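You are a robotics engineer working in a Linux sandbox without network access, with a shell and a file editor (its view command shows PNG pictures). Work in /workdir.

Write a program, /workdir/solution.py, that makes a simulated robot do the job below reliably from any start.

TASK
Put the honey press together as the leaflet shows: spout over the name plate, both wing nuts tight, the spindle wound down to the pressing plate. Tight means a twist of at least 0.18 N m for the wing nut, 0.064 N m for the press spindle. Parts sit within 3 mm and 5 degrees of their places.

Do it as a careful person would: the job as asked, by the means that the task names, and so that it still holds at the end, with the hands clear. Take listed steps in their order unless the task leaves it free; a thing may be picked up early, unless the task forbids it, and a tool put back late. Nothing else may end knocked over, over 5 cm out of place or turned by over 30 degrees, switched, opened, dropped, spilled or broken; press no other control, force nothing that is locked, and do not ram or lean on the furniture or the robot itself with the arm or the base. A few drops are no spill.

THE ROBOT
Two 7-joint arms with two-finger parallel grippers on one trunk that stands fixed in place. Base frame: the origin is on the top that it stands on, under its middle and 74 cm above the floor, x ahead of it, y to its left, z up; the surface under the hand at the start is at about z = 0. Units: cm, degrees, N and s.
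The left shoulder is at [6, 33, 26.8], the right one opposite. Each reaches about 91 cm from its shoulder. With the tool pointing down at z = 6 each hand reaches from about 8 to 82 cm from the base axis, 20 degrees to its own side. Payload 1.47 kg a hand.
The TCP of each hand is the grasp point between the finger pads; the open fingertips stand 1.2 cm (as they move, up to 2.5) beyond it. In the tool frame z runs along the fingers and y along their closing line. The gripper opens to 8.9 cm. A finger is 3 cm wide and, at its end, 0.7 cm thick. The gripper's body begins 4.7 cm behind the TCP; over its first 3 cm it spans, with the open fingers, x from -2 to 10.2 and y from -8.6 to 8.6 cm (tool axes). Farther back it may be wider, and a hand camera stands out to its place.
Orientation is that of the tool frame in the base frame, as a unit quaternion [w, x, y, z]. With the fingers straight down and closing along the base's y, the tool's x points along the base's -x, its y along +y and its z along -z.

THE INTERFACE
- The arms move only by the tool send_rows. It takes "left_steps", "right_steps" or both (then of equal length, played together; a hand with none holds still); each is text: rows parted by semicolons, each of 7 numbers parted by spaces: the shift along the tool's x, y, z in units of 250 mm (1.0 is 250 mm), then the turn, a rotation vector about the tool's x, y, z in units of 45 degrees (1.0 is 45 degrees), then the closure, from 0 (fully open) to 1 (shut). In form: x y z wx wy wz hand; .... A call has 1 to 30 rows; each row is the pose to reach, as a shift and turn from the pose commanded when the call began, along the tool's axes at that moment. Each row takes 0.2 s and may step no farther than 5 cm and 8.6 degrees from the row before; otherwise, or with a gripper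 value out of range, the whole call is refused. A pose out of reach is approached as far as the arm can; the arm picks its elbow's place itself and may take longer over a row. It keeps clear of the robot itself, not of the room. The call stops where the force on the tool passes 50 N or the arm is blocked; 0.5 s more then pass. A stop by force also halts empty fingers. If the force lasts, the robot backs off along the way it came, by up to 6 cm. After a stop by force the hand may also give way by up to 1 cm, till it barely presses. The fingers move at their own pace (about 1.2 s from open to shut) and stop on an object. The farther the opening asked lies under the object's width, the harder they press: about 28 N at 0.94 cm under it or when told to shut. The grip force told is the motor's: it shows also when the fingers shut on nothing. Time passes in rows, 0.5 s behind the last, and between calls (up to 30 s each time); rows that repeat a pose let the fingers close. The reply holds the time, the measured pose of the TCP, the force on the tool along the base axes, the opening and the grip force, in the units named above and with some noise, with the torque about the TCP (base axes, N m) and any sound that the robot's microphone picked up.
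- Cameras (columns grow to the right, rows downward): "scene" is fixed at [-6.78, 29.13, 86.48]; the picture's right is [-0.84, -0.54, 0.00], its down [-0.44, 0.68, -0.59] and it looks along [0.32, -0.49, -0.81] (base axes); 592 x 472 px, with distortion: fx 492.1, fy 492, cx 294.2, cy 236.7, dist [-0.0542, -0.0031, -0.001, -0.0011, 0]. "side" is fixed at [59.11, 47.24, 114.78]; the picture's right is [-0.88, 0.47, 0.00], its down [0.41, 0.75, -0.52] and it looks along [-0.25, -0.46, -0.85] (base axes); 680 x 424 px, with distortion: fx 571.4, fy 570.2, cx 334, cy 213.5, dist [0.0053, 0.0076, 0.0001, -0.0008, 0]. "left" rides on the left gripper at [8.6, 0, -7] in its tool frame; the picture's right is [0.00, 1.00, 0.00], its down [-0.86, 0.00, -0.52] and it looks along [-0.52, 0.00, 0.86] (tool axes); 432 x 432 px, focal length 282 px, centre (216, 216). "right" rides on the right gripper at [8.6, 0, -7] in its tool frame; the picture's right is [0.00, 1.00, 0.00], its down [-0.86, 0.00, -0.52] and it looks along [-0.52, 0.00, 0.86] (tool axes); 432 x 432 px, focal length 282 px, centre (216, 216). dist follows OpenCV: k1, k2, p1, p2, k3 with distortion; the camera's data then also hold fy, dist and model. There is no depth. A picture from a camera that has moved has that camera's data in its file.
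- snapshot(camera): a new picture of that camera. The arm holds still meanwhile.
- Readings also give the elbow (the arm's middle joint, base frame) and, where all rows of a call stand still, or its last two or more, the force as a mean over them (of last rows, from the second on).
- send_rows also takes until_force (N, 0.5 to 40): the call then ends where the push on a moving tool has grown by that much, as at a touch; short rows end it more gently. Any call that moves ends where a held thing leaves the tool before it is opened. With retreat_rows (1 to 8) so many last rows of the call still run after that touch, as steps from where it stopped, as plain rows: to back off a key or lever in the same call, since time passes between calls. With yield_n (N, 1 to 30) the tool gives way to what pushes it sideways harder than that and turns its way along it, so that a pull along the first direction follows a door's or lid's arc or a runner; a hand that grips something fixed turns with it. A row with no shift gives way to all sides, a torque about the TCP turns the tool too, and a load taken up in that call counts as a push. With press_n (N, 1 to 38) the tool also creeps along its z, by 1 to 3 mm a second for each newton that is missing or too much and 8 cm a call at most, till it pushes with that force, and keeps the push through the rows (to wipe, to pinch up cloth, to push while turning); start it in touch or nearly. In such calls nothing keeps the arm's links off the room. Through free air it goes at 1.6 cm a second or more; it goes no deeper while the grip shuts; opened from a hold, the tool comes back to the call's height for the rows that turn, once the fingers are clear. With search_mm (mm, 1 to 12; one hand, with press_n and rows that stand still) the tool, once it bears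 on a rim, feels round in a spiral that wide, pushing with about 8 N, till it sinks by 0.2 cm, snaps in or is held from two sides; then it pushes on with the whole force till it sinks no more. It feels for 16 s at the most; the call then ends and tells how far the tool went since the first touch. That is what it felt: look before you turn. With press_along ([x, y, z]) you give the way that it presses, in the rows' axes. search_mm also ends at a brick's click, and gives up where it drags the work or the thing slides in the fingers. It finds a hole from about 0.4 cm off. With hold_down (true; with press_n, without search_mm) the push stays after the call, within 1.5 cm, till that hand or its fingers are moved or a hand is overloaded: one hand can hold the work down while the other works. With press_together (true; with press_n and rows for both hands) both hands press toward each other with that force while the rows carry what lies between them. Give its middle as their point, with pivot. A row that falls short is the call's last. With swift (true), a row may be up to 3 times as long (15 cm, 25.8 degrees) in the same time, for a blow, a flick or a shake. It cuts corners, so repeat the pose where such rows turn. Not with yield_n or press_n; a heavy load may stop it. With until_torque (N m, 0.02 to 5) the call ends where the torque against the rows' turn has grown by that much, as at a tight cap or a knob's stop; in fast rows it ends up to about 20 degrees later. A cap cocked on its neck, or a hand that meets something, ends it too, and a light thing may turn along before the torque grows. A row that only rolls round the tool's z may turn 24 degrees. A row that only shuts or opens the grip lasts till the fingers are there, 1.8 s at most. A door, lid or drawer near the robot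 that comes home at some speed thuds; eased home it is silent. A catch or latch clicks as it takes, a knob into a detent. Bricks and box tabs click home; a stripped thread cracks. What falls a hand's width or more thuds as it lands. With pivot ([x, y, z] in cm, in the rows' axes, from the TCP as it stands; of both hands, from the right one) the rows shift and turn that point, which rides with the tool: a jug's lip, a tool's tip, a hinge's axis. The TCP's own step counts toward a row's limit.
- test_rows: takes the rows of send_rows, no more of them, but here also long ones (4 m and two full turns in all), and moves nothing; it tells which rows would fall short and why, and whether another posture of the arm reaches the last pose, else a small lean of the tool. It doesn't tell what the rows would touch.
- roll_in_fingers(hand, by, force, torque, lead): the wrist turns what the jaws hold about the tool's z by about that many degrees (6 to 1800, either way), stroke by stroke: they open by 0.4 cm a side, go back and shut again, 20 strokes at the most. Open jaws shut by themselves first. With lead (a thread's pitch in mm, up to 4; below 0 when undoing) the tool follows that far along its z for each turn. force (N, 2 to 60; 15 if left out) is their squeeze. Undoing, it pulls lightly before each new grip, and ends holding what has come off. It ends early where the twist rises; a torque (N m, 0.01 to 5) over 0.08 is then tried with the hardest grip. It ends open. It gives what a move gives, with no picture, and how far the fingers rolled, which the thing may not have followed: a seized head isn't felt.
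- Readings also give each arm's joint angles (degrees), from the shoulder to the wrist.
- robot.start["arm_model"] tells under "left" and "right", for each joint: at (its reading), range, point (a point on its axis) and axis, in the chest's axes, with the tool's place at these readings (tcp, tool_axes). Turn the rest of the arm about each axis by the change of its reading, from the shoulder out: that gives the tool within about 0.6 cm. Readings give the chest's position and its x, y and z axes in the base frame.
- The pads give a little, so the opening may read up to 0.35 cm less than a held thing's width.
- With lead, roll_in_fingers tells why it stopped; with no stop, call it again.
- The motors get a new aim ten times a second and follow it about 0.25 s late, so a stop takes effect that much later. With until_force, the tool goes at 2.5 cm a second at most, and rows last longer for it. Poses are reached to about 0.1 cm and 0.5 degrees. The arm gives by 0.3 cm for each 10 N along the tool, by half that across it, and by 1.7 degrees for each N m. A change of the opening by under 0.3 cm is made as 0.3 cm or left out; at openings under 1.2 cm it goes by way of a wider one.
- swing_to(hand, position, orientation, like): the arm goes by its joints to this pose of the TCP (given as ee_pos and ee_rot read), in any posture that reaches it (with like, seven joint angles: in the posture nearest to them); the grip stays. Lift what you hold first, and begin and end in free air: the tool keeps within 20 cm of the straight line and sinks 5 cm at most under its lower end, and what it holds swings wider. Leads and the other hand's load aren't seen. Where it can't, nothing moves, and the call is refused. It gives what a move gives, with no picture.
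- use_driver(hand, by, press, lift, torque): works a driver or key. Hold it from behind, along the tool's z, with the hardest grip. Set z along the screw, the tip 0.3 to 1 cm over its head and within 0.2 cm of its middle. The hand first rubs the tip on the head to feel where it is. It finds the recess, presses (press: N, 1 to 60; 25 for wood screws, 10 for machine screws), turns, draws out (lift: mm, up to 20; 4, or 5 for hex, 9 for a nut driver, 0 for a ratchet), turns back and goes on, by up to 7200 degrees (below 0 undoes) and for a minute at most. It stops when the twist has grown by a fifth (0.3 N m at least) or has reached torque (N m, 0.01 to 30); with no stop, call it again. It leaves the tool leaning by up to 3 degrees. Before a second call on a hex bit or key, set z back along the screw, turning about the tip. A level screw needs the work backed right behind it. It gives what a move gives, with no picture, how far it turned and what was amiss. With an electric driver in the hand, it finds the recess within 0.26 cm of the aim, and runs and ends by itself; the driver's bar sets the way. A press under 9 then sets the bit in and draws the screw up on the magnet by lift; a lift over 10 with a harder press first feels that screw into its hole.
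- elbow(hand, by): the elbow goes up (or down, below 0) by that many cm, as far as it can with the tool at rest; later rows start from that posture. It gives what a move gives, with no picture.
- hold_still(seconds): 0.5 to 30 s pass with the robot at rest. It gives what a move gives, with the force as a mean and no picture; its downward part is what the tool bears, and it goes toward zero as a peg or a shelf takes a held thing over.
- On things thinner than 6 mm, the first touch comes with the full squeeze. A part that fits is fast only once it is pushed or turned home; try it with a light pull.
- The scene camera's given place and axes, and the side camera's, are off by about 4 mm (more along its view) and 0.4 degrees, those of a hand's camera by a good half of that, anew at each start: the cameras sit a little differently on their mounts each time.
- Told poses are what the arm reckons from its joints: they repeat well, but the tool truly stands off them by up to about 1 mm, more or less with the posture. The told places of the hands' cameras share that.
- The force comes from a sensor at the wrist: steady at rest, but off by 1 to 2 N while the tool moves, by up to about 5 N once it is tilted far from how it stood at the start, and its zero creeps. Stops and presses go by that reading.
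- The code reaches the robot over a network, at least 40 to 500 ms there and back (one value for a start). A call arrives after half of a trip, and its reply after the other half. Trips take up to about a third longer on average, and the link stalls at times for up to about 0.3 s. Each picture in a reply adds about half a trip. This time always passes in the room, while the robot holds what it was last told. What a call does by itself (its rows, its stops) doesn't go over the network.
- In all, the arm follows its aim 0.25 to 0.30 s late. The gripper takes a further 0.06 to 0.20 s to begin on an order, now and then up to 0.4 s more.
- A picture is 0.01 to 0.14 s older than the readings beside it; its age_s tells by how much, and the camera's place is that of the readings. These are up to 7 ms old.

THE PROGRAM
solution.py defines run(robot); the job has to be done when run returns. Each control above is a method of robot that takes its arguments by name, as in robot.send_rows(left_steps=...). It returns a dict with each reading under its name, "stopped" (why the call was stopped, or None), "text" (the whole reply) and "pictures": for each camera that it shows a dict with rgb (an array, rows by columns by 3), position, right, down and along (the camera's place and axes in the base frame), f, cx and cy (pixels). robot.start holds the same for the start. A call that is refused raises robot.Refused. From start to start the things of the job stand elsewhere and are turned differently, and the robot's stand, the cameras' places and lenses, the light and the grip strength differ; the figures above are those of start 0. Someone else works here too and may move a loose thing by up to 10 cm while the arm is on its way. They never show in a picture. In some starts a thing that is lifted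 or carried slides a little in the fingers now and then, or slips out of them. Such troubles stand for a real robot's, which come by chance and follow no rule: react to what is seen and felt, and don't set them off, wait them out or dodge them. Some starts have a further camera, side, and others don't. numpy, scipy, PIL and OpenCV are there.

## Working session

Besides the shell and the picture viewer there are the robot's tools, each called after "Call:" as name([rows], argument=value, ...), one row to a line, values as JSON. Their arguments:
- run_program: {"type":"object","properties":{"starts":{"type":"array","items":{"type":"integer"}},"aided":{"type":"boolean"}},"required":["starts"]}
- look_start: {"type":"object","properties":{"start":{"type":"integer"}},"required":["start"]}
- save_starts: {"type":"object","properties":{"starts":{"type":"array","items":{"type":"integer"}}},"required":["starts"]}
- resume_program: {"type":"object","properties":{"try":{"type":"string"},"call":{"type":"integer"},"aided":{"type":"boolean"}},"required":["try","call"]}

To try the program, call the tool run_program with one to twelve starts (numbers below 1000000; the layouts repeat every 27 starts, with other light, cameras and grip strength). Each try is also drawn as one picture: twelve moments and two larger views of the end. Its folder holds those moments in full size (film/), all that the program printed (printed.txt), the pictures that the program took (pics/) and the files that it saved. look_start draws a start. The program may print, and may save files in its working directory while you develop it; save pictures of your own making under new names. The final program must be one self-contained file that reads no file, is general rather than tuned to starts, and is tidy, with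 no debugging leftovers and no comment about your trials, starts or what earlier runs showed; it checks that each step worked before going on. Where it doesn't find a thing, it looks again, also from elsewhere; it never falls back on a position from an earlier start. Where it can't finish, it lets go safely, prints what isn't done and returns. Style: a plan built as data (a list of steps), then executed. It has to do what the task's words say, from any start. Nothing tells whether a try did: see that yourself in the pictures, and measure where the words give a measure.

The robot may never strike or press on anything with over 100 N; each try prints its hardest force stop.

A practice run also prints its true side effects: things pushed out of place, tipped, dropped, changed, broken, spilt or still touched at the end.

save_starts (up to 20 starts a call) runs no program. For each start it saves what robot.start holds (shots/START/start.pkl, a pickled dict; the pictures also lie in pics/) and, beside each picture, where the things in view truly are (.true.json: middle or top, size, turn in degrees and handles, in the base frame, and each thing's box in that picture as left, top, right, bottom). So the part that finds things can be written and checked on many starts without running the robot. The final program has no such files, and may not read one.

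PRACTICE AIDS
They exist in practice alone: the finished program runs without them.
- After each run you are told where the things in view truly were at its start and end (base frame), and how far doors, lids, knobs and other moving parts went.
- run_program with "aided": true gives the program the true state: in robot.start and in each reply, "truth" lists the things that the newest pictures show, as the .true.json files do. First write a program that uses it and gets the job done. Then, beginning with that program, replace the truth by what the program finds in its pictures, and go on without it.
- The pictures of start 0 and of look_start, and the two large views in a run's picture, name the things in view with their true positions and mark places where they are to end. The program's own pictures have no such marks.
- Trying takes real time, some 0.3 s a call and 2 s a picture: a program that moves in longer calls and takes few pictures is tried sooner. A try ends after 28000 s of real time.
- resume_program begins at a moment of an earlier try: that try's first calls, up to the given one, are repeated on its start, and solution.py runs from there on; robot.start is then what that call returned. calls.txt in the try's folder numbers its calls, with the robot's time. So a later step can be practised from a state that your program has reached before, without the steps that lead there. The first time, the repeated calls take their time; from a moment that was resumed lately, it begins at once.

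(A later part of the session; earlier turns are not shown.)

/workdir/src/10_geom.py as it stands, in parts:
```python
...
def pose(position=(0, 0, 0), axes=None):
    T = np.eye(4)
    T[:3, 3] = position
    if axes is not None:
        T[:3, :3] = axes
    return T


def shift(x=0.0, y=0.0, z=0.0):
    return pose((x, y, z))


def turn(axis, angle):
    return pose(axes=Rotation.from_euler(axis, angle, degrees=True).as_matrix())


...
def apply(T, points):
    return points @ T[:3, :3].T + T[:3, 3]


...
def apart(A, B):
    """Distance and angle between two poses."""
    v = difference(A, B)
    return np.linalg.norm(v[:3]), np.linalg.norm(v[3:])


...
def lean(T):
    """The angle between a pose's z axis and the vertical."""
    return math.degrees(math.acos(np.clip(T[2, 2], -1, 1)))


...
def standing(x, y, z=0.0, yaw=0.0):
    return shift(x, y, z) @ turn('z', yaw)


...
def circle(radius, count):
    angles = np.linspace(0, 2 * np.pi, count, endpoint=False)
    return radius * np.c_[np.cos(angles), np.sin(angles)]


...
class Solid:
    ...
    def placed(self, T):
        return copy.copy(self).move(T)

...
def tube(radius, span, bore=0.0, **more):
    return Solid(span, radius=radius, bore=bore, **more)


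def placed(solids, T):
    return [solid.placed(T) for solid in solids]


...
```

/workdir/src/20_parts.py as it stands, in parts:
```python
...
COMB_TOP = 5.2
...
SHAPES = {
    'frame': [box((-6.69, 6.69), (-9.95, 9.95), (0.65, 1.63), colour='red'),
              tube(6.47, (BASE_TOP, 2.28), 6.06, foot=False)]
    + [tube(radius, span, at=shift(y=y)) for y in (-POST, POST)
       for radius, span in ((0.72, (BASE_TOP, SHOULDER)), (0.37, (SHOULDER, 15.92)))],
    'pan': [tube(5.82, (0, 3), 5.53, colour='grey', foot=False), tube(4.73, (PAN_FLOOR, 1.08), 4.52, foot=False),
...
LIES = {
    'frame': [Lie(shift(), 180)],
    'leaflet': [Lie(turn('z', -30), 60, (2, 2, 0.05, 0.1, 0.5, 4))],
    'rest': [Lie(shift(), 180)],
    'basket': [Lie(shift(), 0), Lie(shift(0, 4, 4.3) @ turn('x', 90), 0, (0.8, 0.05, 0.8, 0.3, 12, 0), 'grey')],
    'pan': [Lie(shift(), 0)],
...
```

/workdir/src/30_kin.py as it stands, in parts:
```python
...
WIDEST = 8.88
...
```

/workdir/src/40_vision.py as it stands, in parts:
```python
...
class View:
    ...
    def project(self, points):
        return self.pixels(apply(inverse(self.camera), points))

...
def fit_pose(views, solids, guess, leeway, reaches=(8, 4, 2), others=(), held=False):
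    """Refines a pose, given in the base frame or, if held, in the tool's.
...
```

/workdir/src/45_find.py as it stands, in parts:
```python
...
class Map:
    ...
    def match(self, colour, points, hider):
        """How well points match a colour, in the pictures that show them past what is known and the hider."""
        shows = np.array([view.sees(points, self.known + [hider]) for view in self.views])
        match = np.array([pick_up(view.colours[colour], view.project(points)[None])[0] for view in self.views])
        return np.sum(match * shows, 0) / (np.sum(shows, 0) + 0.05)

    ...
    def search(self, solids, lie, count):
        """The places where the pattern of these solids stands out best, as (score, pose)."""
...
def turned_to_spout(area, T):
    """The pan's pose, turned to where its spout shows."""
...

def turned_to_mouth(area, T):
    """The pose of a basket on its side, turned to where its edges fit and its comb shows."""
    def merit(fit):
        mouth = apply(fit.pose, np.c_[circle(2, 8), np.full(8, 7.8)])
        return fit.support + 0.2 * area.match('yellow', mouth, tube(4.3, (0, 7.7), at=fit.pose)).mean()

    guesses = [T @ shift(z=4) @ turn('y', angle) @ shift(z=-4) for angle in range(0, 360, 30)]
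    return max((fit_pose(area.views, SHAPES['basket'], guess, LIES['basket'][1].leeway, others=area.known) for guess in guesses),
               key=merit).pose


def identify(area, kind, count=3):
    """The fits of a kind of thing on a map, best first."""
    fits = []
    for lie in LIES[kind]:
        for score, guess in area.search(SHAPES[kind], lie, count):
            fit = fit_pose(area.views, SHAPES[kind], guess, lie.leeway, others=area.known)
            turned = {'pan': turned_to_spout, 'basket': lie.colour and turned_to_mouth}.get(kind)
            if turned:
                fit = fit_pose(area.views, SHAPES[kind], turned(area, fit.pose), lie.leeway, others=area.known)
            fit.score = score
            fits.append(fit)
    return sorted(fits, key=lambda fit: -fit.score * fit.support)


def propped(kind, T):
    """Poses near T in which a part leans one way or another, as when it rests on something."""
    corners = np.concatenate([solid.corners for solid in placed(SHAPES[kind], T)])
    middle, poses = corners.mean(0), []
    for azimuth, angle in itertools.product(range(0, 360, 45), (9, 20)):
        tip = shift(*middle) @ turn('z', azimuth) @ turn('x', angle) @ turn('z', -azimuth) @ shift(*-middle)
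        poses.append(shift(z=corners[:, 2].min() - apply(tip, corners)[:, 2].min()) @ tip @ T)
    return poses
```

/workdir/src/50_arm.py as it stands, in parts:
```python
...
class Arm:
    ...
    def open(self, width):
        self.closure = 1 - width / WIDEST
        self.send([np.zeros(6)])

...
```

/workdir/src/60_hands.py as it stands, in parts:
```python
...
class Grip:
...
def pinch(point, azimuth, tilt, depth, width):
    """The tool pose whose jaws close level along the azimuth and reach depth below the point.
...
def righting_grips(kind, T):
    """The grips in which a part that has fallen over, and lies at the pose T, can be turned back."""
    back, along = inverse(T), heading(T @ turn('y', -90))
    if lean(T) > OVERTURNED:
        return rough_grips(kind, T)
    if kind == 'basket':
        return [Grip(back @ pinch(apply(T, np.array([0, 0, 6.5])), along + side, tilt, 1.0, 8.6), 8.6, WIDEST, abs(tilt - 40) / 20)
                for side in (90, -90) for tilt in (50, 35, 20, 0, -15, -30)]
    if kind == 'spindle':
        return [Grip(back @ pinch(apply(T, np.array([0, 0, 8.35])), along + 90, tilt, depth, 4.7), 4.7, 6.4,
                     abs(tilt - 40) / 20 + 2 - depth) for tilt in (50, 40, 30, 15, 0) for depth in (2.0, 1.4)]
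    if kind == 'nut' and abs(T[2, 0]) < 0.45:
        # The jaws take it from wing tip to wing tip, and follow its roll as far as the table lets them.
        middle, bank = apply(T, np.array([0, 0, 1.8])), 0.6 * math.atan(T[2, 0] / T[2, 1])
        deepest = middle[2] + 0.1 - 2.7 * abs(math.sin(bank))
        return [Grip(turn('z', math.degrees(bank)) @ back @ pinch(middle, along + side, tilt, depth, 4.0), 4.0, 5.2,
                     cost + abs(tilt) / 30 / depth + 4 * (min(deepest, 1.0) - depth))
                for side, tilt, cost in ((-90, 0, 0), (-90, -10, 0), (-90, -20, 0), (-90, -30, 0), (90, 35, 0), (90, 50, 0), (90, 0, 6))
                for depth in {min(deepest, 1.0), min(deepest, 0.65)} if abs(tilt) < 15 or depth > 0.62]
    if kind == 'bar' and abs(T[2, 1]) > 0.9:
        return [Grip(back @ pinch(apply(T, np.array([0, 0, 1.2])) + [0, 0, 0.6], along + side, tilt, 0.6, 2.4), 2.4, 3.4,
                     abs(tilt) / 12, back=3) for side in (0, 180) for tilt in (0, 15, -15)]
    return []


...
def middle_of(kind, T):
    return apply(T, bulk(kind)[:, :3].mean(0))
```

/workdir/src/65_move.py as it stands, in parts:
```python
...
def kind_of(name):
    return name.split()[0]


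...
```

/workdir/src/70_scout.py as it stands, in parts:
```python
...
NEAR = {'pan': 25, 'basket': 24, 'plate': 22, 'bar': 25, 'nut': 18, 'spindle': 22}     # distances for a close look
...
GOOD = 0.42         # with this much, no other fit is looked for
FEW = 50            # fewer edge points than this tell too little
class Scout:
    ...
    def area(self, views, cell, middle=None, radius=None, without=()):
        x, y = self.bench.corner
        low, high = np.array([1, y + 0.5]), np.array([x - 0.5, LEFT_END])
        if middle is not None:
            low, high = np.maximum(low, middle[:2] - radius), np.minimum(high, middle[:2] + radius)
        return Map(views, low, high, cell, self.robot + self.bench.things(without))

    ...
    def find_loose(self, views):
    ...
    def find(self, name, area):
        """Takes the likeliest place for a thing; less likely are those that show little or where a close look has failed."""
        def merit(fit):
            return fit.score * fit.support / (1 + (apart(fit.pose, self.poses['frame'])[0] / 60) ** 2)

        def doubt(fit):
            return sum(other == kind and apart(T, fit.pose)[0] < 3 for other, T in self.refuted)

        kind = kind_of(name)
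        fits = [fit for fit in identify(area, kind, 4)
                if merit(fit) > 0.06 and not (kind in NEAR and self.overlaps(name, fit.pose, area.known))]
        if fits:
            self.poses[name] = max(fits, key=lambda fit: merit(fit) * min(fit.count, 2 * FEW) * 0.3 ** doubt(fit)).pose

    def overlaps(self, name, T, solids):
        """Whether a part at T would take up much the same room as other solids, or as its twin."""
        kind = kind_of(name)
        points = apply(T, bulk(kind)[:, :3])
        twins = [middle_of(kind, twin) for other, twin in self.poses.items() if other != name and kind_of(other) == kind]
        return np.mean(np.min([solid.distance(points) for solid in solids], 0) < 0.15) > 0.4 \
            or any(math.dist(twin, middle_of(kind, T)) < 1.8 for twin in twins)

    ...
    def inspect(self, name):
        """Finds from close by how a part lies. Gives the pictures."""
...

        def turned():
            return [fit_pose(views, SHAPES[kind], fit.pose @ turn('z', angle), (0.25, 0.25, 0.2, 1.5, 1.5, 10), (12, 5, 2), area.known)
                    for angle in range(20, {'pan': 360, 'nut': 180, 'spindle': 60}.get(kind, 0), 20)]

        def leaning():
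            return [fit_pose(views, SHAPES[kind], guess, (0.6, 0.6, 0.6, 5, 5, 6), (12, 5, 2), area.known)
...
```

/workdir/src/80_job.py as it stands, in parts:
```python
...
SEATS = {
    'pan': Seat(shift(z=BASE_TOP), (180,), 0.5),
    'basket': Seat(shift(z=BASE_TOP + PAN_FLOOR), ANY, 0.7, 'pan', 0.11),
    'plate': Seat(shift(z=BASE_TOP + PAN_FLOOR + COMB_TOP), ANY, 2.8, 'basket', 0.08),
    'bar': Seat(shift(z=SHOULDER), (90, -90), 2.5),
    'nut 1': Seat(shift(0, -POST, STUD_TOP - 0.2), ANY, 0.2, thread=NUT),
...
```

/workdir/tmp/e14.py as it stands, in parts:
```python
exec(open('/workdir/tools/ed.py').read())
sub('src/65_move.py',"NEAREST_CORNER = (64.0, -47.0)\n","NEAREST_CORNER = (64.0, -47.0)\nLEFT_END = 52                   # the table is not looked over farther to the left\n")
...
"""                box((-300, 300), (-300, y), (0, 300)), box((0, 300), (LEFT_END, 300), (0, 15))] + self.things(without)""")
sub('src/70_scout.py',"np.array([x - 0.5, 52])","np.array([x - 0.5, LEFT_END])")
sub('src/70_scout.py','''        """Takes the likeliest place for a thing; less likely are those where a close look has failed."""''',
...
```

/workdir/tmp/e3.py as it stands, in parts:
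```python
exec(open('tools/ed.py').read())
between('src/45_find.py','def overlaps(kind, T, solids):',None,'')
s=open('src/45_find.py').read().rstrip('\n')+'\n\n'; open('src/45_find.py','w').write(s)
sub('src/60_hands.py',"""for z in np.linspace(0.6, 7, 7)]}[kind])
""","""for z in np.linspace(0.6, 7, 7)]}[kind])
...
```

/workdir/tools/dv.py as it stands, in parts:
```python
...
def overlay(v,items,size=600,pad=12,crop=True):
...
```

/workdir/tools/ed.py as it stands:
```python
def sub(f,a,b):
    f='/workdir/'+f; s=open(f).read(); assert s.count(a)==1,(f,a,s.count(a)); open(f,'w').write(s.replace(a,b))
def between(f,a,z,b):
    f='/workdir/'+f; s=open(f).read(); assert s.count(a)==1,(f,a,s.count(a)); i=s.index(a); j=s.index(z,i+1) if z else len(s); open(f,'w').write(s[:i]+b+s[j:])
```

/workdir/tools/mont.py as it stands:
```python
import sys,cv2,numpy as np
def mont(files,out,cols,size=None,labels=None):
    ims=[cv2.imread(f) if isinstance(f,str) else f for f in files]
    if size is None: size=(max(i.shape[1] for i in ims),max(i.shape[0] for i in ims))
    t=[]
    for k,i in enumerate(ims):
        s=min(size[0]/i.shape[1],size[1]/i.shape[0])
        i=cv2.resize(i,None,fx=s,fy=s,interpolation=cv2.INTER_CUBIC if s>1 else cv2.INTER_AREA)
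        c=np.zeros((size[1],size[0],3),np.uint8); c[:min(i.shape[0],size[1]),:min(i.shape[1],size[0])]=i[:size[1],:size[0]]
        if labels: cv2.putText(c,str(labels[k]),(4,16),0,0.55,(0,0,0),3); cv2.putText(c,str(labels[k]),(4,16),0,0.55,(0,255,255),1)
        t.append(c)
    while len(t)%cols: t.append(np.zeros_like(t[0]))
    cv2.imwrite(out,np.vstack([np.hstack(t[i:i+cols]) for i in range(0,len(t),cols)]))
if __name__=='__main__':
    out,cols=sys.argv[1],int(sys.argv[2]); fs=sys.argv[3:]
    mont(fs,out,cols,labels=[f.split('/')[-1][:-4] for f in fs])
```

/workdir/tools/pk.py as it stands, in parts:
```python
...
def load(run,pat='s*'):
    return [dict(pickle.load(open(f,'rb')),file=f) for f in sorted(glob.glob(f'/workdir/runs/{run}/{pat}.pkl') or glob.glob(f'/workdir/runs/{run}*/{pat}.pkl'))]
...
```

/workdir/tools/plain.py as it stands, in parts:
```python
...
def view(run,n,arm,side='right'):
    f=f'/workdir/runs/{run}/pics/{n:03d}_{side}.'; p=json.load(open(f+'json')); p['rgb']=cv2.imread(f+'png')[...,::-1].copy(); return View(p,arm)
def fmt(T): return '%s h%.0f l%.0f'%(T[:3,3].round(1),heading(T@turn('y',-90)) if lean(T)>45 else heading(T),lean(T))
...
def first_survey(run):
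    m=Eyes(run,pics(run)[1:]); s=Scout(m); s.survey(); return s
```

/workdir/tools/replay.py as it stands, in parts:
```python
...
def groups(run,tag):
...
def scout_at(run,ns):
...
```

```bash
cd /workdir && export OMP_NUM_THREADS=1 && cat tmp/zb1.txt && python3 - <<'E'
exec(open('/workdir/tools/ed.py').read())
between('src/70_scout.py','''        """Takes the likeliest place for a thing;''','''    def overlaps''','''        """Takes the likeliest place for a thing, from among more places if none of the first few is convincing.

        Less likely are those that show little, and those where a close look has failed.
        """
        def merit(fit):
            return fit.score * fit.support / (1 + (apart(fit.pose, self.poses['frame'])[0] / 60) ** 2)

        def trust(fit):
            doubts = sum(other == kind and apart(T, fit.pose)[0] < 3 for other, T in self.refuted)
            return fit.support * min(1, fit.count / (2 * FEW)) * 0.3 ** doubts

        kind = kind_of(name)
        for count in (4, 10):
            fits = [fit for fit in identify(area, kind, count)
                    if merit(fit) > 0.06 and not (kind in NEAR and self.overlaps(name, fit.pose, area.known))]
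            if fits:
                best = max(fits, key=lambda fit: merit(fit) * trust(fit))
                self.poses[name] = best.pose
                if trust(best) > GOOD:
                    return

''')
between('src/45_find.py','''    guesses = [T @ shift(z=4) @ turn('y', angle)''','''def identify''','''    for angles, slides in ((range(0, 360, 30), (0,)), ((0, 180), (0, -1.6, 1.6))):
        guesses = [T @ shift(z=4 + slide) @ turn('y', angle) @ shift(z=-4) for angle in angles for slide in slides]
        T = max((fit_pose(area.views, SHAPES['basket'], guess, LIES['basket'][1].leeway, others=area.known) for guess in guesses),
                key=merit).pose
    return T


''')
sub('src/70_scout.py',"""        def turned():
            return [fit_pose(views, SHAPES[kind], fit.pose @ turn('z', angle), (0.25, 0.25, 0.2, 1.5, 1.5, 10), (12, 5, 2), area.known)
                    for angle in range(20, {'pan': 360, 'nut': 180, 'spindle': 60}.get(kind, 0), 20)]
""","""        def turned():
            guesses = [turned_to_mouth(area, fit.pose)] if kind == 'basket' and abs(fit.pose[2, 1]) > 0.9 else \\
                [fit.pose @ turn('z', angle) for angle in range(20, {'pan': 360, 'nut': 180, 'spindle': 60}.get(kind, 0), 20)]
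            return [fit_pose(views, SHAPES[kind], guess, (0.25, 0.25, 0.2, 1.5, 1.5, 10), (12, 5, 2), area.known) for guess in guesses]
""")
sub('src/60_hands.py',"""        return [Grip(back @ pinch(apply(T, np.array([0, 0, 6.5])), along + side, tilt, 1.0, 8.6), 8.6, WIDEST, abs(tilt - 40) / 20)
                for side in (90, -90) for tilt in (50, 35, 20, 0, -15, -30)]""","""        return [Grip(back @ pinch(apply(T, np.array([0, 0, z])), along + side, tilt, 1.0, 8.6), 8.6, WIDEST, cost + abs(tilt - 40) / 20)
                for z, cost in ((6.5, 0), (4, 2), (1.5, 2)) for side in (90, -90) for tilt in (50, 35, 20, 0, -15, -30)]""")
E
cat > tmp/b4.py <<'E'
exec(open('/workdir/tools/plain.py').read())
import time,pickle
run='043_start382'
s=first_survey(run); arm=s.mover.arms[0]
s.poses['pan']=s.poses['frame']@SEATS['pan'].at@turn('z',180); s.mounted.add('pan')
def mid(T): return fmt(shift(*middle_of('basket',T))@pose(axes=T[:3,:3]))
G=[[268,274,280,285,294,299],[327,332,337,343,349,354],[377,384,389,394,402,407],[494,500,507,512,517,522],[544,550,555,560,570,575],[631,637,642,647,652,657]]
for g,T in (([462,467],standing(34.2,-42.7,0,20)),([462,467],standing(34.6,-43.7,0,200)),([527,533],standing(31.6,-45.4,0,-5)),([527,533],standing(31.4,-47,0,175))):
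    V=[view(run,n,arm) for n in g]
    s.poses['basket']=T@LIES['basket'][1].at; s.close_views=lambda n,d:(middle_of('basket',s.poses[n]),V)
    try: s.inspect('basket'); print('ok',mid(s.poses['basket']))
    except Setback as e: print(e)
s.refuted=[]
for g in G:
    V=[view(run,n,arm) for n in g]; t=time.time()
    s.find_loose(V); print(g[0],mid(s.poses['basket']),{n:fmt(s.poses[n]) for n in ('plate','nut 1','nut 2','spindle') if n in s.poses},'%.0fs'%(time.time()-t),flush=True)
E
(timeout 280 python3 tmp/z2.py 1 basket 1.0 > tmp/zb2.txt 2>&1 &) ; python3 tmp/b4.py; cat tmp/zb2.txt
```

```text
3 basket 53.5 -39.0 342 18.5 right 19.3 15.9 rough lean 50 w8.0 to lean 90 hand 50 3s
7 basket 18.2 -36.9 26 -18.5 right 15.3 14.6 rough lean 38 w8.0 to lean 90 hand 38 8s
7 basket 21.4 -28.3 339 18.5 right 13.6 15.8 fine lean 20 w8.6 to lean 90 hand 20 13s
12 basket 18.6 -48.3 347 -18.5 right 18.0 13.2 rough lean 45 w0.2 to lean 90 hand 45 20s
3 basket 53.6 -38.4 184 0.0 right 12.6 13.0 fine lean 0 w8.6 to lean 90 hand 0 10s
ok [ 34.2 -42.7   4.4] h-69 l90
ok [ 34.2 -42.7   4.4] h-69 l90
ok [ 31.5 -45.5   4.4] h-95 l91
the basket is no longer where it was
268 [ 32.  -10.9   4.3] h20 l90 {'plate': '[ 41.2 -36.6   0. ] h0 l0', 'nut 1': '[ 45.6 -26.9   1.1] h-131 l93', 'nut 2': '[ 16.3 -11.2   0.1] h158 l0', 'spindle': '[ 49.8 -14.3   0.5] h90 l76'} 23s
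327 [ 34.2 -42.8   4.3] h-70 l90 {'plate': '[ 41.2 -36.6   0. ] h0 l0', 'nut 1': '[ 45.6 -26.9   1.1] h-132 l92', 'nut 2': '[ 16.3 -11.2   0.1] h157 l0', 'spindle': '[ 49.8 -14.3   0.5] h90 l76'} 25s
377 [ 32.7 -10.    4.3] h2 l90 {'plate': '[ 41.2 -36.6   0. ] h0 l0', 'nut 1': '[ 45.6 -26.9   1.1] h-131 l94', 'nut 2': '[ 16.3 -11.2   0.1] h158 l0', 'spindle': '[ 49.8 -14.2   0.5] h90 l75'} 28s
494 [ 31.2 -49.1   4.3] h85 l90 {'plate': '[ 41.1 -36.6   0. ] h0 l0', 'nut 1': '[ 45.5 -26.9   1.1] h-132 l92', 'nut 2': '[ 16.2 -11.2   0.1] h158 l0', 'spindle': '[ 49.8 -14.3   0.5] h90 l76'} 13s
544 [ 31.3 -48.2   4.3] h86 l90 {'plate': '[ 41.2 -36.6   0. ] h0 l0', 'nut 1': '[ 45.5 -26.9   1. ] h-130 l93', 'nut 2': '[ 16.2 -11.2   0.1] h158 l1', 'spindle': '[ 49.8 -14.2   0.4] h90 l75'} 25s
631 [ 31.2 -49.2   4.3] h85 l90 {'plate': '[ 41.2 -36.6   0. ] h-0 l0', 'nut 1': '[ 45.5 -26.9   1. ] h-129 l91', 'nut 2': '[ 16.2 -11.2   0.1] h158 l0', 'spindle': '[ 49.8 -14.3   0.5] h90 l76'} 14s
3 basket 53.5 -39.0 342 18.5 right 16.7 5.0 fine lean 20 w8.6 to lean 30 hand 80 1s
7 basket 18.2 -36.9 26 -18.5 right 15.3 14.6 rough lean 38 w8.0 to lean 90 hand 38 9s
7 basket 21.4 -28.3 339 18.5 right 9.5 15.7 fine lean 35 w8.6 to lean 90 hand 35 10s
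12 basket 18.6 -48.3 347 -18.5 right 18.0 13.2 rough lean 45 w0.2 to lean 90 hand 45 29s
3 basket 53.6 -38.4 184 0.0 right 14.5 5.0 fine lean 20 w8.6 to lean 30 hand 40 7s
7 basket 41.9 -35.7 48 0.0 right 8.5 5.0 fine lean 15 w8.6 to lean 20 hand 55 8s
10 basket 24.0 -57.2 216 0.0 right 9.5 5.0 fine lean 0 w8.6 to lean 20 hand 70 1s
10 basket 43.8 -58.9 60 18.5 right 14.2 13.5 rough lean 33 w8.0 to lean 90 hand 33 10s
12 basket 8.9 -13.0 17 18.5 right 19.0 10.8 fine lean 20 w8.6 to lean 90 hand 20 17s
```

```bash
cd /workdir && export OMP_NUM_THREADS=1 && cat > tmp/b5.py <<'E'
exec(open('/workdir/tools/plain.py').read())
import time,pickle
run='043_start382'
s=first_survey(run); arm=s.mover.arms[0]
s.poses['pan']=s.poses['frame']@SEATS['pan'].at@turn('z',180); s.mounted.add('pan')
def mid(T): return fmt(shift(*middle_of('basket',T))@pose(axes=T[:3,:3]))
G=[[268,274,280,285,294,299],[377,384,389,394,402,407],[494,500,507,512,517,522],[544,550,555,560,570,575],[631,637,642,647,652,657],[527,533]]
for n in ('basket','plate','bar','nut 1','nut 2','spindle'): s.poses.pop(n,None)
ims=[]
for g in G:
    V=[view(run,n,arm) for n in g]; area=s.area(V,0.4); print(g[0])
    guesses=[standing(34.2,-42.7,0,20),standing(34.2,-42.7,0,200),standing(32.5,-10.5,0,100)] if g[0]<490 else [standing(31.6,-45.4,0,-5),standing(31.6,-45.4,0,175),standing(31.4,-47,0,175),standing(31.2,-49,0,175)]
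    for T in guesses:
        f=fit_pose(V,SHAPES['basket'],T@LIES['basket'][1].at,LIES['basket'][1].leeway,others=area.known)
        mouth = apply(f.pose, np.c_[circle(2, 8), np.full(8, 7.8)])
        print('  ',mid(f.pose),'%.2f %d yellow %.2f'%(f.support,f.count,area.match('yellow', mouth, tube(4.3, (0, 7.7), at=f.pose)).mean()))
    if g[0]<490: print([(mid(x.pose),round(float(x.score),2),round(float(x.support),2),x.count) for x in identify(area,'basket',10) if x.pose[1,3]<-30 and x.pose[0,3]<45])
E
python3 tmp/b5.py; cat tmp/zb2.txt
```

```text
268
   [ 34.2 -42.7   4.3] h-70 l90 0.50 393 yellow 0.00
   [ 34.2 -42.7   4.3] h110 l90 0.48 242 yellow 0.00
   [ 32.6 -10.7   4.3] h9 l90 0.32 279 yellow 0.00
[('[ 40.6 -39.7   4.3] h171 l90', 0.42, 0.32, 240), ('[ 32.2 -42.3   4.3] h8 l90', 0.4, 0.32, 106)]
377
   [ 34.2 -42.7   4.3] h-69 l90 0.48 398 yellow 0.00
   [ 34.2 -42.7   4.3] h111 l90 0.47 243 yellow 0.00
   [ 32.7 -10.6   4.3] h6 l90 0.30 276 yellow 0.00
[('[ 37.1 -42.4   4.3] h175 l90', 0.41, 0.35, 235), ('[ 40.6 -35.6   4.3] h-163 l91', 0.42, 0.25, 270)]
494
   [ 31.5 -45.6   4.3] h-95 l90 0.43 445 yellow 0.00
   [ 31.5 -45.6   4.3] h85 l90 0.43 284 yellow 0.00
   [ 31.4 -47.2   4.3] h86 l90 0.39 265 yellow 0.00
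   [ 31.2 -49.1   4.3] h85 l90 0.44 249 yellow 0.00
544
   [ 31.5 -45.6   4.3] h-95 l90 0.44 379 yellow 0.00
   [ 31.5 -45.6   4.3] h85 l90 0.44 232 yellow 0.00
   [ 31.3 -48.1   4.3] h86 l90 0.43 224 yellow 0.00
   [ 31.1 -49.3   4.3] h84 l90 0.41 222 yellow 0.00
631
   [ 31.5 -45.6   4.3] h-95 l90 0.42 422 yellow 0.00
   [ 31.5 -45.6   4.3] h85 l90 0.42 263 yellow 0.00
   [ 31.4 -47.    4.3] h85 l90 0.39 248 yellow 0.00
   [ 31.2 -49.2   4.3] h85 l90 0.43 232 yellow 0.00
527
   [ 31.5 -45.5   4.4] h-95 l90 0.43 505 yellow 0.00
   [ 31.5 -45.5   4.4] h85 l90 0.36 304 yellow 0.00
   [ 31.4 -47.5   4.3] h85 l90 0.30 296 yellow 0.00
   [ 31.3 -49.4   4.3] h86 l90 0.35 288 yellow 0.02
3 basket 53.5 -39.0 342 18.5 right 16.7 5.0 fine lean 20 w8.6 to lean 30 hand 80 1s
7 basket 18.2 -36.9 26 -18.5 right 15.3 14.6 rough lean 38 w8.0 to lean 90 hand 38 9s
7 basket 21.4 -28.3 339 18.5 right 9.5 15.7 fine lean 35 w8.6 to lean 90 hand 35 10s
12 basket 18.6 -48.3 347 -18.5 right 18.0 13.2 rough lean 45 w0.2 to lean 90 hand 45 29s
3 basket 53.6 -38.4 184 0.0 right 14.5 5.0 fine lean 20 w8.6 to lean 30 hand 40 7s
7 basket 41.9 -35.7 48 0.0 right 8.5 5.0 fine lean 15 w8.6 to lean 20 hand 55 8s
10 basket 24.0 -57.2 216 0.0 right 9.5 5.0 fine lean 0 w8.6 to lean 20 hand 70 1s
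10 basket 43.8 -58.9 60 18.5 right 14.2 13.5 rough lean 33 w8.0 to lean 90 hand 33 10s
12 basket 8.9 -13.0 17 18.5 right 19.0 10.8 fine lean 20 w8.6 to lean 90 hand 20 17s
7 basket 7.9 -47.3 76 18.5 none 99 99 - 13s
7 basket 15.9 -46.5 142 -18.5 right 13.3 5.0 fine lean 50 w8.6 to lean 10 hand 30 3s
3 basket 47.1 -29.2 229 0.0 right 8.4 5.0 fine lean 35 w8.6 to lean 20 hand 35 11s
12 basket 9.5 -47.4 300 0.0 right 18.2 60.0 rough lean 33 w0.2 to lean 90 hand 33 18s
7 basket 30.9 -46.9 185 0.0 right 9.5 5.0 fine lean 35 w8.6 to lean 10 hand 45 15s
16 basket 50.6 13.1 132 -18.5 right 11.3 5.0 fine lean 0 w8.6 to lean 30 hand 60 3s
```

```bash
cd /workdir && export OMP_NUM_THREADS=1 && sed -n 100,215p src/10_geom.py; ls runs | grep -E "^03[0-3]|^041" | tr '\n' ' '; grep -h "inspected basket\|found basket" runs/03*/log.txt runs/041*/log.txt 2>/dev/null | grep -c " l9\| l8"; grep -l "inspected basket.* l\(9\|8\)[0-9]" runs/*/log.txt; cat tools/dv.py | head -40
```

```text
# ---------------------------------------------------------------------------- solids

class Solid:
    """A convex prism or a tube along its own z. It serves for clearance, sight and edges.

    Its colour is the one seen from above. Without foot, the edges at its lower end do not show from above.
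    """

    def __init__(self, span, outline=None, radius=None, bore=0.0, at=None, colour=None, foot=True):
        self.span, self.radius, self.bore, self.colour, self.foot = span, radius, bore, colour, foot
        self.outline = None if outline is None else np.array(outline, float)
        self.normals = np.array([[0, 0, -1.0], [0, 0, 1.0]])
        self.offsets = np.array([-span[0], span[1]], float)
        if outline is not None:
            side = np.roll(self.outline, -1, 0) - self.outline
            out = unit(np.c_[side[:, 1], -side[:, 0]])
            out *= np.sign(np.sum(out * (self.outline - self.outline.mean(0)), 1))[:, None]
            self.normals = np.r_[self.normals, np.c_[out, np.zeros(len(out))]]
            self.offsets = np.r_[self.offsets, np.sum(out * self.outline, 1)]
        self.at = np.eye(4)
        self.corners = np.array([(x, y, z) for x, y in (circle(radius, 16) if outline is None else outline) for z in span])
        self.move(self.at if at is None else at)

    def move(self, T):
        self.at, self.corners = T @ self.at, apply(T, self.corners)
        self.bounds = np.array([self.corners.min(0), self.corners.max(0)])
        return self

    def placed(self, T):
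        return copy.copy(self).move(T)

    def distance(self, points):
        """Signed distance of points from the surface; never too large."""
        local = self.at[:3, :3].T @ (points.reshape(-1, 3) - self.at[:3, 3]).T
        along = np.maximum(self.span[0] - local[2], local[2] - self.span[1])
        if self.outline is None:
            across = np.sqrt(local[0] ** 2 + local[1] ** 2)
            across = np.maximum(across - self.radius, self.bore - across if self.bore else -np.inf)
        else:
            across = (self.normals[2:] @ local - self.offsets[2:, None]).max(0)
        outside = np.sqrt(np.maximum(along, 0) ** 2 + np.maximum(across, 0) ** 2)
        return (outside + np.minimum(np.maximum(along, across), 0)).reshape(points.shape[:-1])

    def hides(self, eye, points):
        """Which of the points the solid hides from the eye."""
        back = inverse(self.at)
        eye = apply(back, eye)
        ray = apply(back, points) - eye
        slope = ray @ self.normals.T
        t = (self.offsets - 0.01 - self.normals @ eye) / np.where(np.abs(slope) < 1e-9, 1e-9, slope)
        enter = np.where(slope <= -1e-9, t, 0).max(1)
        leave = np.where(slope > -1e-9, t, 1).min(1)
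        hollow = 0
        if self.outline is None:
            a, b = np.sum(ray[:, :2] ** 2, 1) + 1e-12, ray[:, :2] @ eye[:2]

            def chord(radius):
                half = np.sqrt(np.maximum(b * b - a * (eye[:2] @ eye[:2] - radius ** 2), 0))
                return np.maximum(enter, (-b - half) / a), np.minimum(leave, (half - b) / a)

            enter, leave = chord(self.radius - 0.02)
            if self.bore:
                first, last = chord(self.bore + 0.02)
                hollow = np.maximum(last - first, 0)
        return (leave - enter - hollow) * np.linalg.norm(ray, axis=1) > 0.01

    def edges(self, eye, step):
        """Points on the edges and on the contour seen from the eye, and their tangents."""
        lines, points, tangents = [], [], []
        ex, ey, ez = apply(inverse(self.at), eye)
        ends = self.span if self.foot or ez < self.span[0] else self.span[1:]
        if self.outline is None:
            for radius, z in itertools.product({self.radius, self.bore} - {0}, ends):
                x, y = circle(1, max(12, int(2 * np.pi * radius / step))).T
                points.append(np.c_[radius * x, radius * y, np.full(len(x), z)])
                tangents.append(np.c_[-y, x, 0 * x])
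            if math.hypot(ex, ey) > self.radius:
                for side in (-1, 1):
                    a = math.atan2(ey, ex) + side * math.acos(self.radius / math.hypot(ex, ey))
                    lines.append([(self.radius * math.cos(a), self.radius * math.sin(a), z) for z in self.span])
        else:
            facing = self.normals[2:, :2] @ (ex, ey) > self.offsets[2:]
            sharp = (facing != np.roll(facing, 1)) | (len(facing) == 4)
            for a, b, shows in zip(self.outline, np.roll(self.outline, -1, 0), sharp):
                lines += [[(*a, z), (*b, z)] for z in ends] + [[(*a, z) for z in self.span]] * int(shows)
        for a, b in np.array(lines, float).reshape(-1, 2, 3):
            count = int(np.linalg.norm(b - a) / step + 0.5)
            points.append(a + (b - a) * ((np.arange(count) + 0.5) / max(count, 1))[:, None])
            tangents.append(np.tile(unit(b - a), (count, 1)))
        return apply(self.at, np.concatenate(points)), np.concatenate(tangents) @ self.at[:3, :3].T


def box(xs, ys, zs, **more):
    return Solid(zs, [(xs[0], ys[0]), (xs[1], ys[0]), (xs[1], ys[1]), (xs[0], ys[1])], **more)


def tube(radius, span, bore=0.0, **more):
    return Solid(span, radius=radius, bore=bore, **more)


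def placed(solids, T):
    return [solid.placed(T) for solid in solids]


def concealed(eye, points, solids):
    """Which of the points some solid hides from the eye."""
    hidden = np.zeros(len(points), bool)
    line = np.linspace(eye, points.mean(0), 12)
    slack = np.linalg.norm(line[1] - line[0]) + np.linspace(0, np.linalg.norm(points - line[-1], axis=1).max(), 12)
    for solid in solids:
        if np.any(solid.distance(line) < slack):
            hidden |= solid.hides(eye, points)
    return hidden

030_start25 031_start25 031_start26 032_start10 032_start13 032_start17 032_start19 032_start25 032_start7 033_start10 033_start13 033_start19 033_start2 033_start216 033_start22 033_start228 033_start237 033_start25 033_start7 041_start351 041_start352 041_start353 041_start354 041_start355 041_start356 041_start357 041_start358 041_start359 041_start360 041_start362 041_start365 36
runs/033_start25/log.txt
import glob,json,sys,os
os.chdir('/workdir'); sys.path.insert(0,'/workdir/tools')
exec(''.join(open(f).read() for f in sorted(glob.glob('/workdir/src/*.py')))+open('/workdir/dev/aid.py').read())
from pk import load,bgr
from mont import mont
class FakeArm:
    def __init__(s,side): s.side=side; s.mount=np.zeros(6); s.opening=8.88; s.hues=np.zeros((60,60))
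def views(run,pat='s*'):
    arms={n:FakeArm(n) for n in('left','right')}; V=[]
    for d in load(run,pat):
        if d['cam'] in arms:
            a=arms[d['cam']]; a.opening=d['reply'].get(d['cam']+'_gripper_width',8.88)
            v=View(d['pic'],a); v.tag=d['tag']; v.d=d; v.n=int(os.path.basename(d['file'])[1:].split('_')[0]); V.append(v)
    return V
def overlay(v,items,size=600,pad=12,crop=True):
    px=[v.outline(s,inverse(v.camera)@T,step=3)[1] for s,T in items]
    A=np.concatenate(px) if px else []
    if crop and len(A): c=(A.min(0)+A.max(0))/2; h=(A.max(0)-A.min(0)).max()/2+pad
    else: c=v.middle; h=216
    k=size/(2*h); M=np.array([[k,0,size/2-k*c[0]],[0,k,size/2-k*c[1]]])
    im=cv2.warpAffine(np.uint8(v.rgb[...,::-1]),M,(size,size),flags=cv2.INTER_CUBIC)
    for j,P in enumerate(px):
        for p in P@M[:,:2].T+M[:,2]: cv2.circle(im,(int(p[0]*16),int(p[1]*16)),14,[(255,0,0),(255,0,255),(0,255,0)][j%3],-1,cv2.LINE_AA,4)
    return im
def truth(st):
    th={}
    for f in glob.glob(f'shots/{st}/pics/*.true.json'):
        for t in json.load(open(f))['things']: th[(t['name'],tuple(t['centre']))]=t
    return list(th.values())
RUNS=sorted(os.path.basename(r) for r in glob.glob('runs/01[23]_*'))
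```

```bash
cd /workdir && cat dev/aid.py; grep -c "basket.* l\(9[0-9]\|8[0-9]\)\." runs/03[0-3]*/log.txt runs/041*/log.txt | grep -v ":0"; grep -h "inspected basket.* l\(9\|8\)[0-9]" runs/033_start25/log.txt; grep -h "basket" runs/033_start13/log.txt | head -20 | cut -c1-160
```

```text
# ---- development helpers
import pickle, time, re
np.set_printoptions(precision=2, suppress=True, linewidth=170)
import builtins
def log(*a):
    with open('log.txt', 'a') as f: builtins.print(*a, file=f)
class Spy:
    """Logs calls and stores pictures with readings."""
    def __init__(s, robot):
        s._r = robot; s.start = robot.start; s.Refused = robot.Refused; s.n = 0; s.last = dict(robot.start); s.tag = ''; s.quiet = False; s.extra = {}
    def __getattr__(s, fn):
        def f(**kw):
            try: r = getattr(s._r, fn)(**kw); s.n += 1
            except s.Refused as e:
                log('REFUSED after #%d' % s.n, fn, str(e)[:90], {k: np.round(v, 1) if isinstance(v, list) else str(v)[:60] for k, v in kw.items()}, s.last.get(kw.get('hand', 'right') + '_joint angles')); raise
            s.last.update({k: v for k, v in r.items() if k != 'pictures'})
            if fn == 'snapshot':
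                pickle.dump({'pic': r['pictures'][kw['camera']], 'tag': s.tag, 'cam': kw['camera'], 'extra': s.extra, 'reply': {k: v for k, v in s.last.items() if k not in ('pictures', 'arm_model')}}, open('s%04d_%s.pkl' % (s.n, s.tag), 'wb'))
                return r
            side = kw.get('hand') or ('left' if 'left_steps' in kw else 'right')
            odd = [l for l in r['text'].split('\n') if l and not re.match(r'(time|left_|right_|chest|stops so far|hardest press|(left|right) joints allow)', l)]
            opts = {k: v for k, v in kw.items() if 'steps' not in k and k not in ('position', 'orientation', 'like', 'hand')}
            if 'time' in r and (not s.quiet or odd or r['stopped']):
                log('  #%d t%.0f %s %s %s p%s F%s T%s w%.2f g%.0f' % (s.n, r['time'], fn, side[0], opts or '', r[side + '_ee_pos'], r[side + '_force'], r[side + '_ft_torque'], r[side + '_gripper_width'], r[side + '_grasp_force']),
                      ('dq %.1f' % np.abs(np.array(kw['like']) - r[side + '_joint angles']).max()) if 'like' in kw else '', ('STOP ' + str(r['stopped'])[:75]) if r['stopped'] else '', ' | '.join(l for l in odd if l != r['stopped']), ('q%s' % r[side + '_joint angles']) if odd or fn == 'swing_to' else '')
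            return r
        return f
NAMES = {'drip pan': 'pan', 'comb basket': 'basket', 'pressing plate': 'plate', 'cross bar': 'bar', 'wing nut': 'nut', 'press spindle': 'spindle', 'spindle rest': 'rest', 'honey press frame': 'frame', 'honey press leaflet': 'leaflet'}
def true_pose(t):
    k = NAMES[t['name']]; c = t['centre']; yaw = t['yaw']
    if k == 'frame': return standing(c[0], c[1], 0, yaw + 90)
    if k == 'leaflet': return standing(c[0], c[1], 0, yaw + 90)
    if k == 'pan': return standing(c[0], c[1], c[2] - 1.5, yaw - 90) @ shift(-1.5)
    return standing(*c, yaw) @ turn('x', t['tilt']) @ shift(z=-t['size'][2] / 2)
def true_world(things):
    W = {}
    for t in things:
        if t['name'] in NAMES: W.setdefault(NAMES[t['name']], []).append(true_pose(t))
    return W
runs/032_start10/log.txt:1
runs/032_start25/log.txt:1
runs/032_start7/log.txt:4
runs/033_start10/log.txt:1
runs/033_start237/log.txt:1
runs/033_start25/log.txt:21
runs/033_start7/log.txt:15
runs/041_start353/log.txt:1
    inspected basket [ 12.41 -46.56   4.32] h-173.0 l90.2 r-0 sup 0.34 n208 err[-4.89  4.44  0.02] dh-83.0
    inspected basket [ 13.73 -45.61   3.3 ] h-0.7 l88.3 r-6 sup 0.38 n212 err[-3.57  5.39 -1.  ] dh89.3
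    inspected basket [ 15.09 -46.51   3.85] h-12.7 l85.6 r-5 sup 0.35 n209 err[-2.21  4.49 -0.45] dh77.3
    found basket [ 15.88 -50.09  -0.01] h0.0 l0.2 sup 0.50 n304
>>> inspect ['basket']
    inspected basket [ 15.85 -50.11   0.05] h0.0 l0.0 sup 0.59 n297 err[-0.05 -0.01  0.05] dh-59.0
    errand basket 24 spot none
TOSS basket False
    found basket [ 15.87 -50.1    0.01] h0.0 l0.0 sup 0.51 n192
>>> inspect ['basket']
    inspected basket [ 15.86 -50.09   0.06] h0.0 l0.1 sup 0.60 n323 err[-0.04  0.01  0.06] dh-59.0
    found basket [ 15.85 -50.11  -0.01] h0.0 l0.0 sup 0.49 n179
    found basket [ 15.86 -50.11   0.01] h0.0 l0.0 sup 0.50 n189
    found basket [ 15.85 -50.12   0.02] h0.0 l0.0 sup 0.50 n183
>>> sits ['basket']
>>>>> inspect ['basket']
    inspected basket [ 15.89 -50.12   0.05] h0.0 l0.0 sup 0.61 n334 err[-0.01 -0.02  0.05] dh-59.0
    sits basket False
    errand basket 288 seat right tilt 15 w8.6 q [-16. -43. -26. 142. -18.  94.  -2.]
>> run_errand ['basket']
>>> take ['basket']
    refit basket [ 15.87 -50.08   0.05] h0.0 l0.1 sup 0.56 n137 d[-0.02  0.04  0.   -0.02  0.04 -0.  ] err[-0.03  0.02  0.05] dh-59.0
    refit basket [ 15.84 -50.07   0.05] h0.0 l0.0 sup 0.60 n218 d[-0.03  0.   -0.    0.04 -0.1   0.01] err[-0.06  0.03  0.05] dh-59.0
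```

```bash
cd /workdir && export OMP_NUM_THREADS=1 && python3 - <<'E'
exec(open('/workdir/tools/ed.py').read())
between('src/45_find.py','''def turned_to_mouth''','''def propped''','''def turned_to_mouth(area, T):
    """The pose of a basket on its side, turned to where its edges fit and its comb shows."""
    def merit(fit):
        comb, wall = apply(fit.pose, np.c_[circle(2.5, 8), np.full(8, COMB_TOP + 0.2)]), SHAPES['basket'][0].placed(fit.pose)
        yellow, other, table = (area.match(colour, comb, wall).mean() for colour in ('yellow', 'other', 'table'))
        return fit.support + 0.3 * yellow - 0.1 * (other + table)

    for angles, slides in ((range(0, 360, 30), (0,)), ((0, 180), (0, -1.6, 1.6))):
        guesses = [T @ shift(z=4 + slide) @ turn('y', angle) @ shift(z=-4) for angle in angles for slide in slides]
        T = max((fit_pose(area.views, SHAPES['basket'], guess, LIES['basket'][1].leeway, others=area.known) for guess in guesses),
                key=merit).pose
    return T


def identify(area, kind, count=3):
    """The fits of a kind of thing on a map, best first."""
    fits = []
    for lie in LIES[kind]:
        for score, guess in area.search(SHAPES[kind], lie, count):
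            if kind == 'pan':
                guess = turned_to_spout(area, fit_pose(area.views, SHAPES[kind], guess, lie.leeway, others=area.known).pose)
            elif kind == 'basket' and lean(guess) > 45:
                guess = turned_to_mouth(area, guess)
            fits.append(replace(fit_pose(area.views, SHAPES[kind], guess, lie.leeway, others=area.known), score=score))
    return sorted(fits, key=lambda fit: -fit.score * fit.support)


''')
E
cat > tmp/b6.py <<'E'
exec(open('/workdir/tools/replay.py').read())
def mid(T): return fmt(shift(*middle_of('basket',T))@pose(axes=T[:3,:3]))
ims=[]
for run in sys.argv[1:]:
    last=None
    for tag in('survey','inspect'):
      k=0
      for g in groups(run,tag):
        if len(g)<2: continue
        d=pickle.load(open(glob.glob(f'/workdir/runs/{run}/s{g[-1]:04d}_*.pkl')[0],'rb'))
        th=[t for t in d['reply'].get('truth',[]) if t['name']=='comb basket']
        if not th or not 60<th[0]['tilt']<120 or k>=5: continue
        s,V,e,e2=scout_at(run,g); c=np.array(th[0]['centre']); t=time.time()
        if tag=='survey':
            s.poses['frame']=e2['poses']['frame']; s.find_loose(V); T=last=s.poses.get('basket')
        else:
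            if 'basket' not in s.poses or math.dist(middle_of('basket',s.poses['basket']),c)>6 or np.linalg.norm(V[0].project(c[None])[0]-216)>130: continue
            s.close_views=lambda n,d:(middle_of(kind_of(n),s.poses[n]),V); T0=s.poses['basket']
            try: s.inspect('basket'); T=s.poses['basket']
            except Setback as ex: T=None
            if T is not None: ims.append(overlay(V[0],[(SHAPES['basket'],T)],250,20))
        k+=1
        print(run,tag,g[0],c,'' if tag=='survey' else 'from '+mid(T0),'->',None if T is None else mid(T),'%.0fs'%(time.time()-t),flush=True)
if ims: cv2.imwrite('tmp/m_%s.png'%sys.argv[1],np.hstack(ims))
E
(python3 tmp/b6.py 033_start25 032_start25 032_start10 > tmp/o1.txt 2>&1; python3 tmp/b6.py 033_start7 032_start7 > tmp/o2.txt 2>&1) & python3 tmp/b4.py | cut -c1-60; wait; cat tmp/o1.txt tmp/o2.txt
```

```text
ok [ 34.2 -42.7   4.4] h-69 l90
ok [ 34.2 -42.7   4.4] h-69 l90
ok [ 31.5 -45.5   4.4] h-95 l91
ok [ 31.5 -45.5   4.4] h-95 l91
268 [ 34.2 -42.7   4.3] h-70 l90 {'plate': '[ 41.2 -36.6   0
327 [ 34.2 -42.8   4.4] h-70 l90 {'plate': '[ 41.2 -36.6   0
377 [ 34.2 -42.7   4.3] h-69 l90 {'plate': '[ 41.2 -36.6   0
494 [ 31.1 -49.1   4.3] h85 l90 {'plate': '[ 41.1 -36.6   0.
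544 [ 31.5 -45.6   4.4] h-95 l90 {'plate': '[ 41.2 -36.6   0
631 [ 31.2 -49.2   4.3] h85 l90 {'plate': '[ 41.2 -36.6   0.
033_start25 survey 108 [ 13.3 -51.    4.3]  -> [ 13.3 -51.    4.2] h180 l90 11s
033_start25 survey 194 [ 13.3 -51.    4.3]  -> [ 13.3 -51.    4.3] h180 l90 9s
033_start25 survey 265 [ 13.3 -51.    4.3]  -> [ 13.3 -51.    4.3] h180 l90 10s
033_start25 survey 298 [ 13.3 -51.    4.3]  -> [ 13.3 -51.    4.2] h180 l90 12s
033_start25 survey 376 [ 13.3 -51.    4.3]  -> [ 13.4 -51.    4.3] h180 l90 10s
033_start25 inspect 139 [ 13.3 -51.    4.3] from [ 14.1 -51.9   4.3] h89 l90 -> [ 13.3 -51.3   3.9] h-1 l90 0s
033_start25 inspect 553 [ 13.3 -51.    4.3] from [ 14.1 -51.4   4.3] h88 l90 -> [ 13.3 -51.1   4.3] h180 l90 1s
033_start25 inspect 693 [ 13.3 -51.    4.3] from [ 12.1 -52.7   4.3] h91 l90 -> [ 13.4 -51.    4.1] h-0 l90 0s
033_start25 inspect 747 [ 13.3 -51.    4.3] from [ 14.6 -50.8   4.3] h-86 l90 -> [ 13.3 -51.1   4.3] h-1 l91 0s
033_start25 inspect 807 [ 13.3 -51.    4.3] from [ 12.4 -51.8   4.3] h-81 l90 -> [ 13.3 -51.1   4.3] h180 l90 0s
032_start10 survey 100 [ 24.7 -47.6   4.3]  -> [ 24.7 -47.7   4.2] h1 l90 10s
032_start10 survey 135 [ 24.7 -47.6   4.3]  -> [ 24.7 -47.7   4.3] h1 l90 10s
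032_start10 survey 187 [ 24.7 -47.6   4.3]  -> [ 24.7 -47.7   4.3] h1 l90 9s
032_start10 survey 252 [ 24.7 -47.6   4.3]  -> [ 24.7 -47.7   4.3] h-179 l90 9s
032_start10 survey 298 [ 24.7 -47.6   4.3]  -> [ 24.6 -47.7   4.3] h0 l91 9s
033_start7 survey 161 [23.1 13.8  4.3]  -> [23.2 13.9  4.4] h-90 l90 8s
033_start7 survey 208 [23.1 13.8  4.3]  -> [23.1 13.9  4.3] h91 l89 8s
033_start7 survey 267 [23.1 13.8  4.3]  -> [23.2 13.9  4.3] h90 l90 8s
033_start7 survey 348 [23.1 13.8  4.3]  -> [23.2 13.8  4.3] h90 l90 8s
033_start7 survey 510 [23.1 13.8  4.3]  -> [23.2 13.9  4.3] h90 l90 8s
033_start7 inspect 191 [23.1 13.8  4.3] from [22.8 13.5  4.3] h6 l90 -> [23.1 13.8  4.4] h-90 l90 0s
033_start7 inspect 706 [23.1 13.8  4.3] from [22.9 14.2  4.3] h0 l89 -> [23.1 13.7  4.4] h90 l91 0s
033_start7 inspect 949 [23.1 13.8  4.3] from [22.9 14.1  4.3] h-0 l90 -> [23.1 13.9  4.4] h-90 l90 0s
032_start7 survey 103 [ 20.7 -13.9   4.3]  -> [ 20.7 -13.8   4.2] h0 l91 8s
032_start7 survey 138 [ 20.7 -13.9   4.3]  -> [ 20.7 -13.8   4.3] h-180 l90 9s
032_start7 survey 194 [ 20.7 -13.9   4.3]  -> [ 20.7 -13.8   4.2] h1 l90 9s
032_start7 survey 261 [ 20.7 -13.9   4.3]  -> [ 20.7 -13.8   4.2] h1 l90 9s
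032_start7 survey 333 [ 20.7 -13.9   4.3]  -> [ 20.7 -13.8   4.3] h1 l90 10s
```

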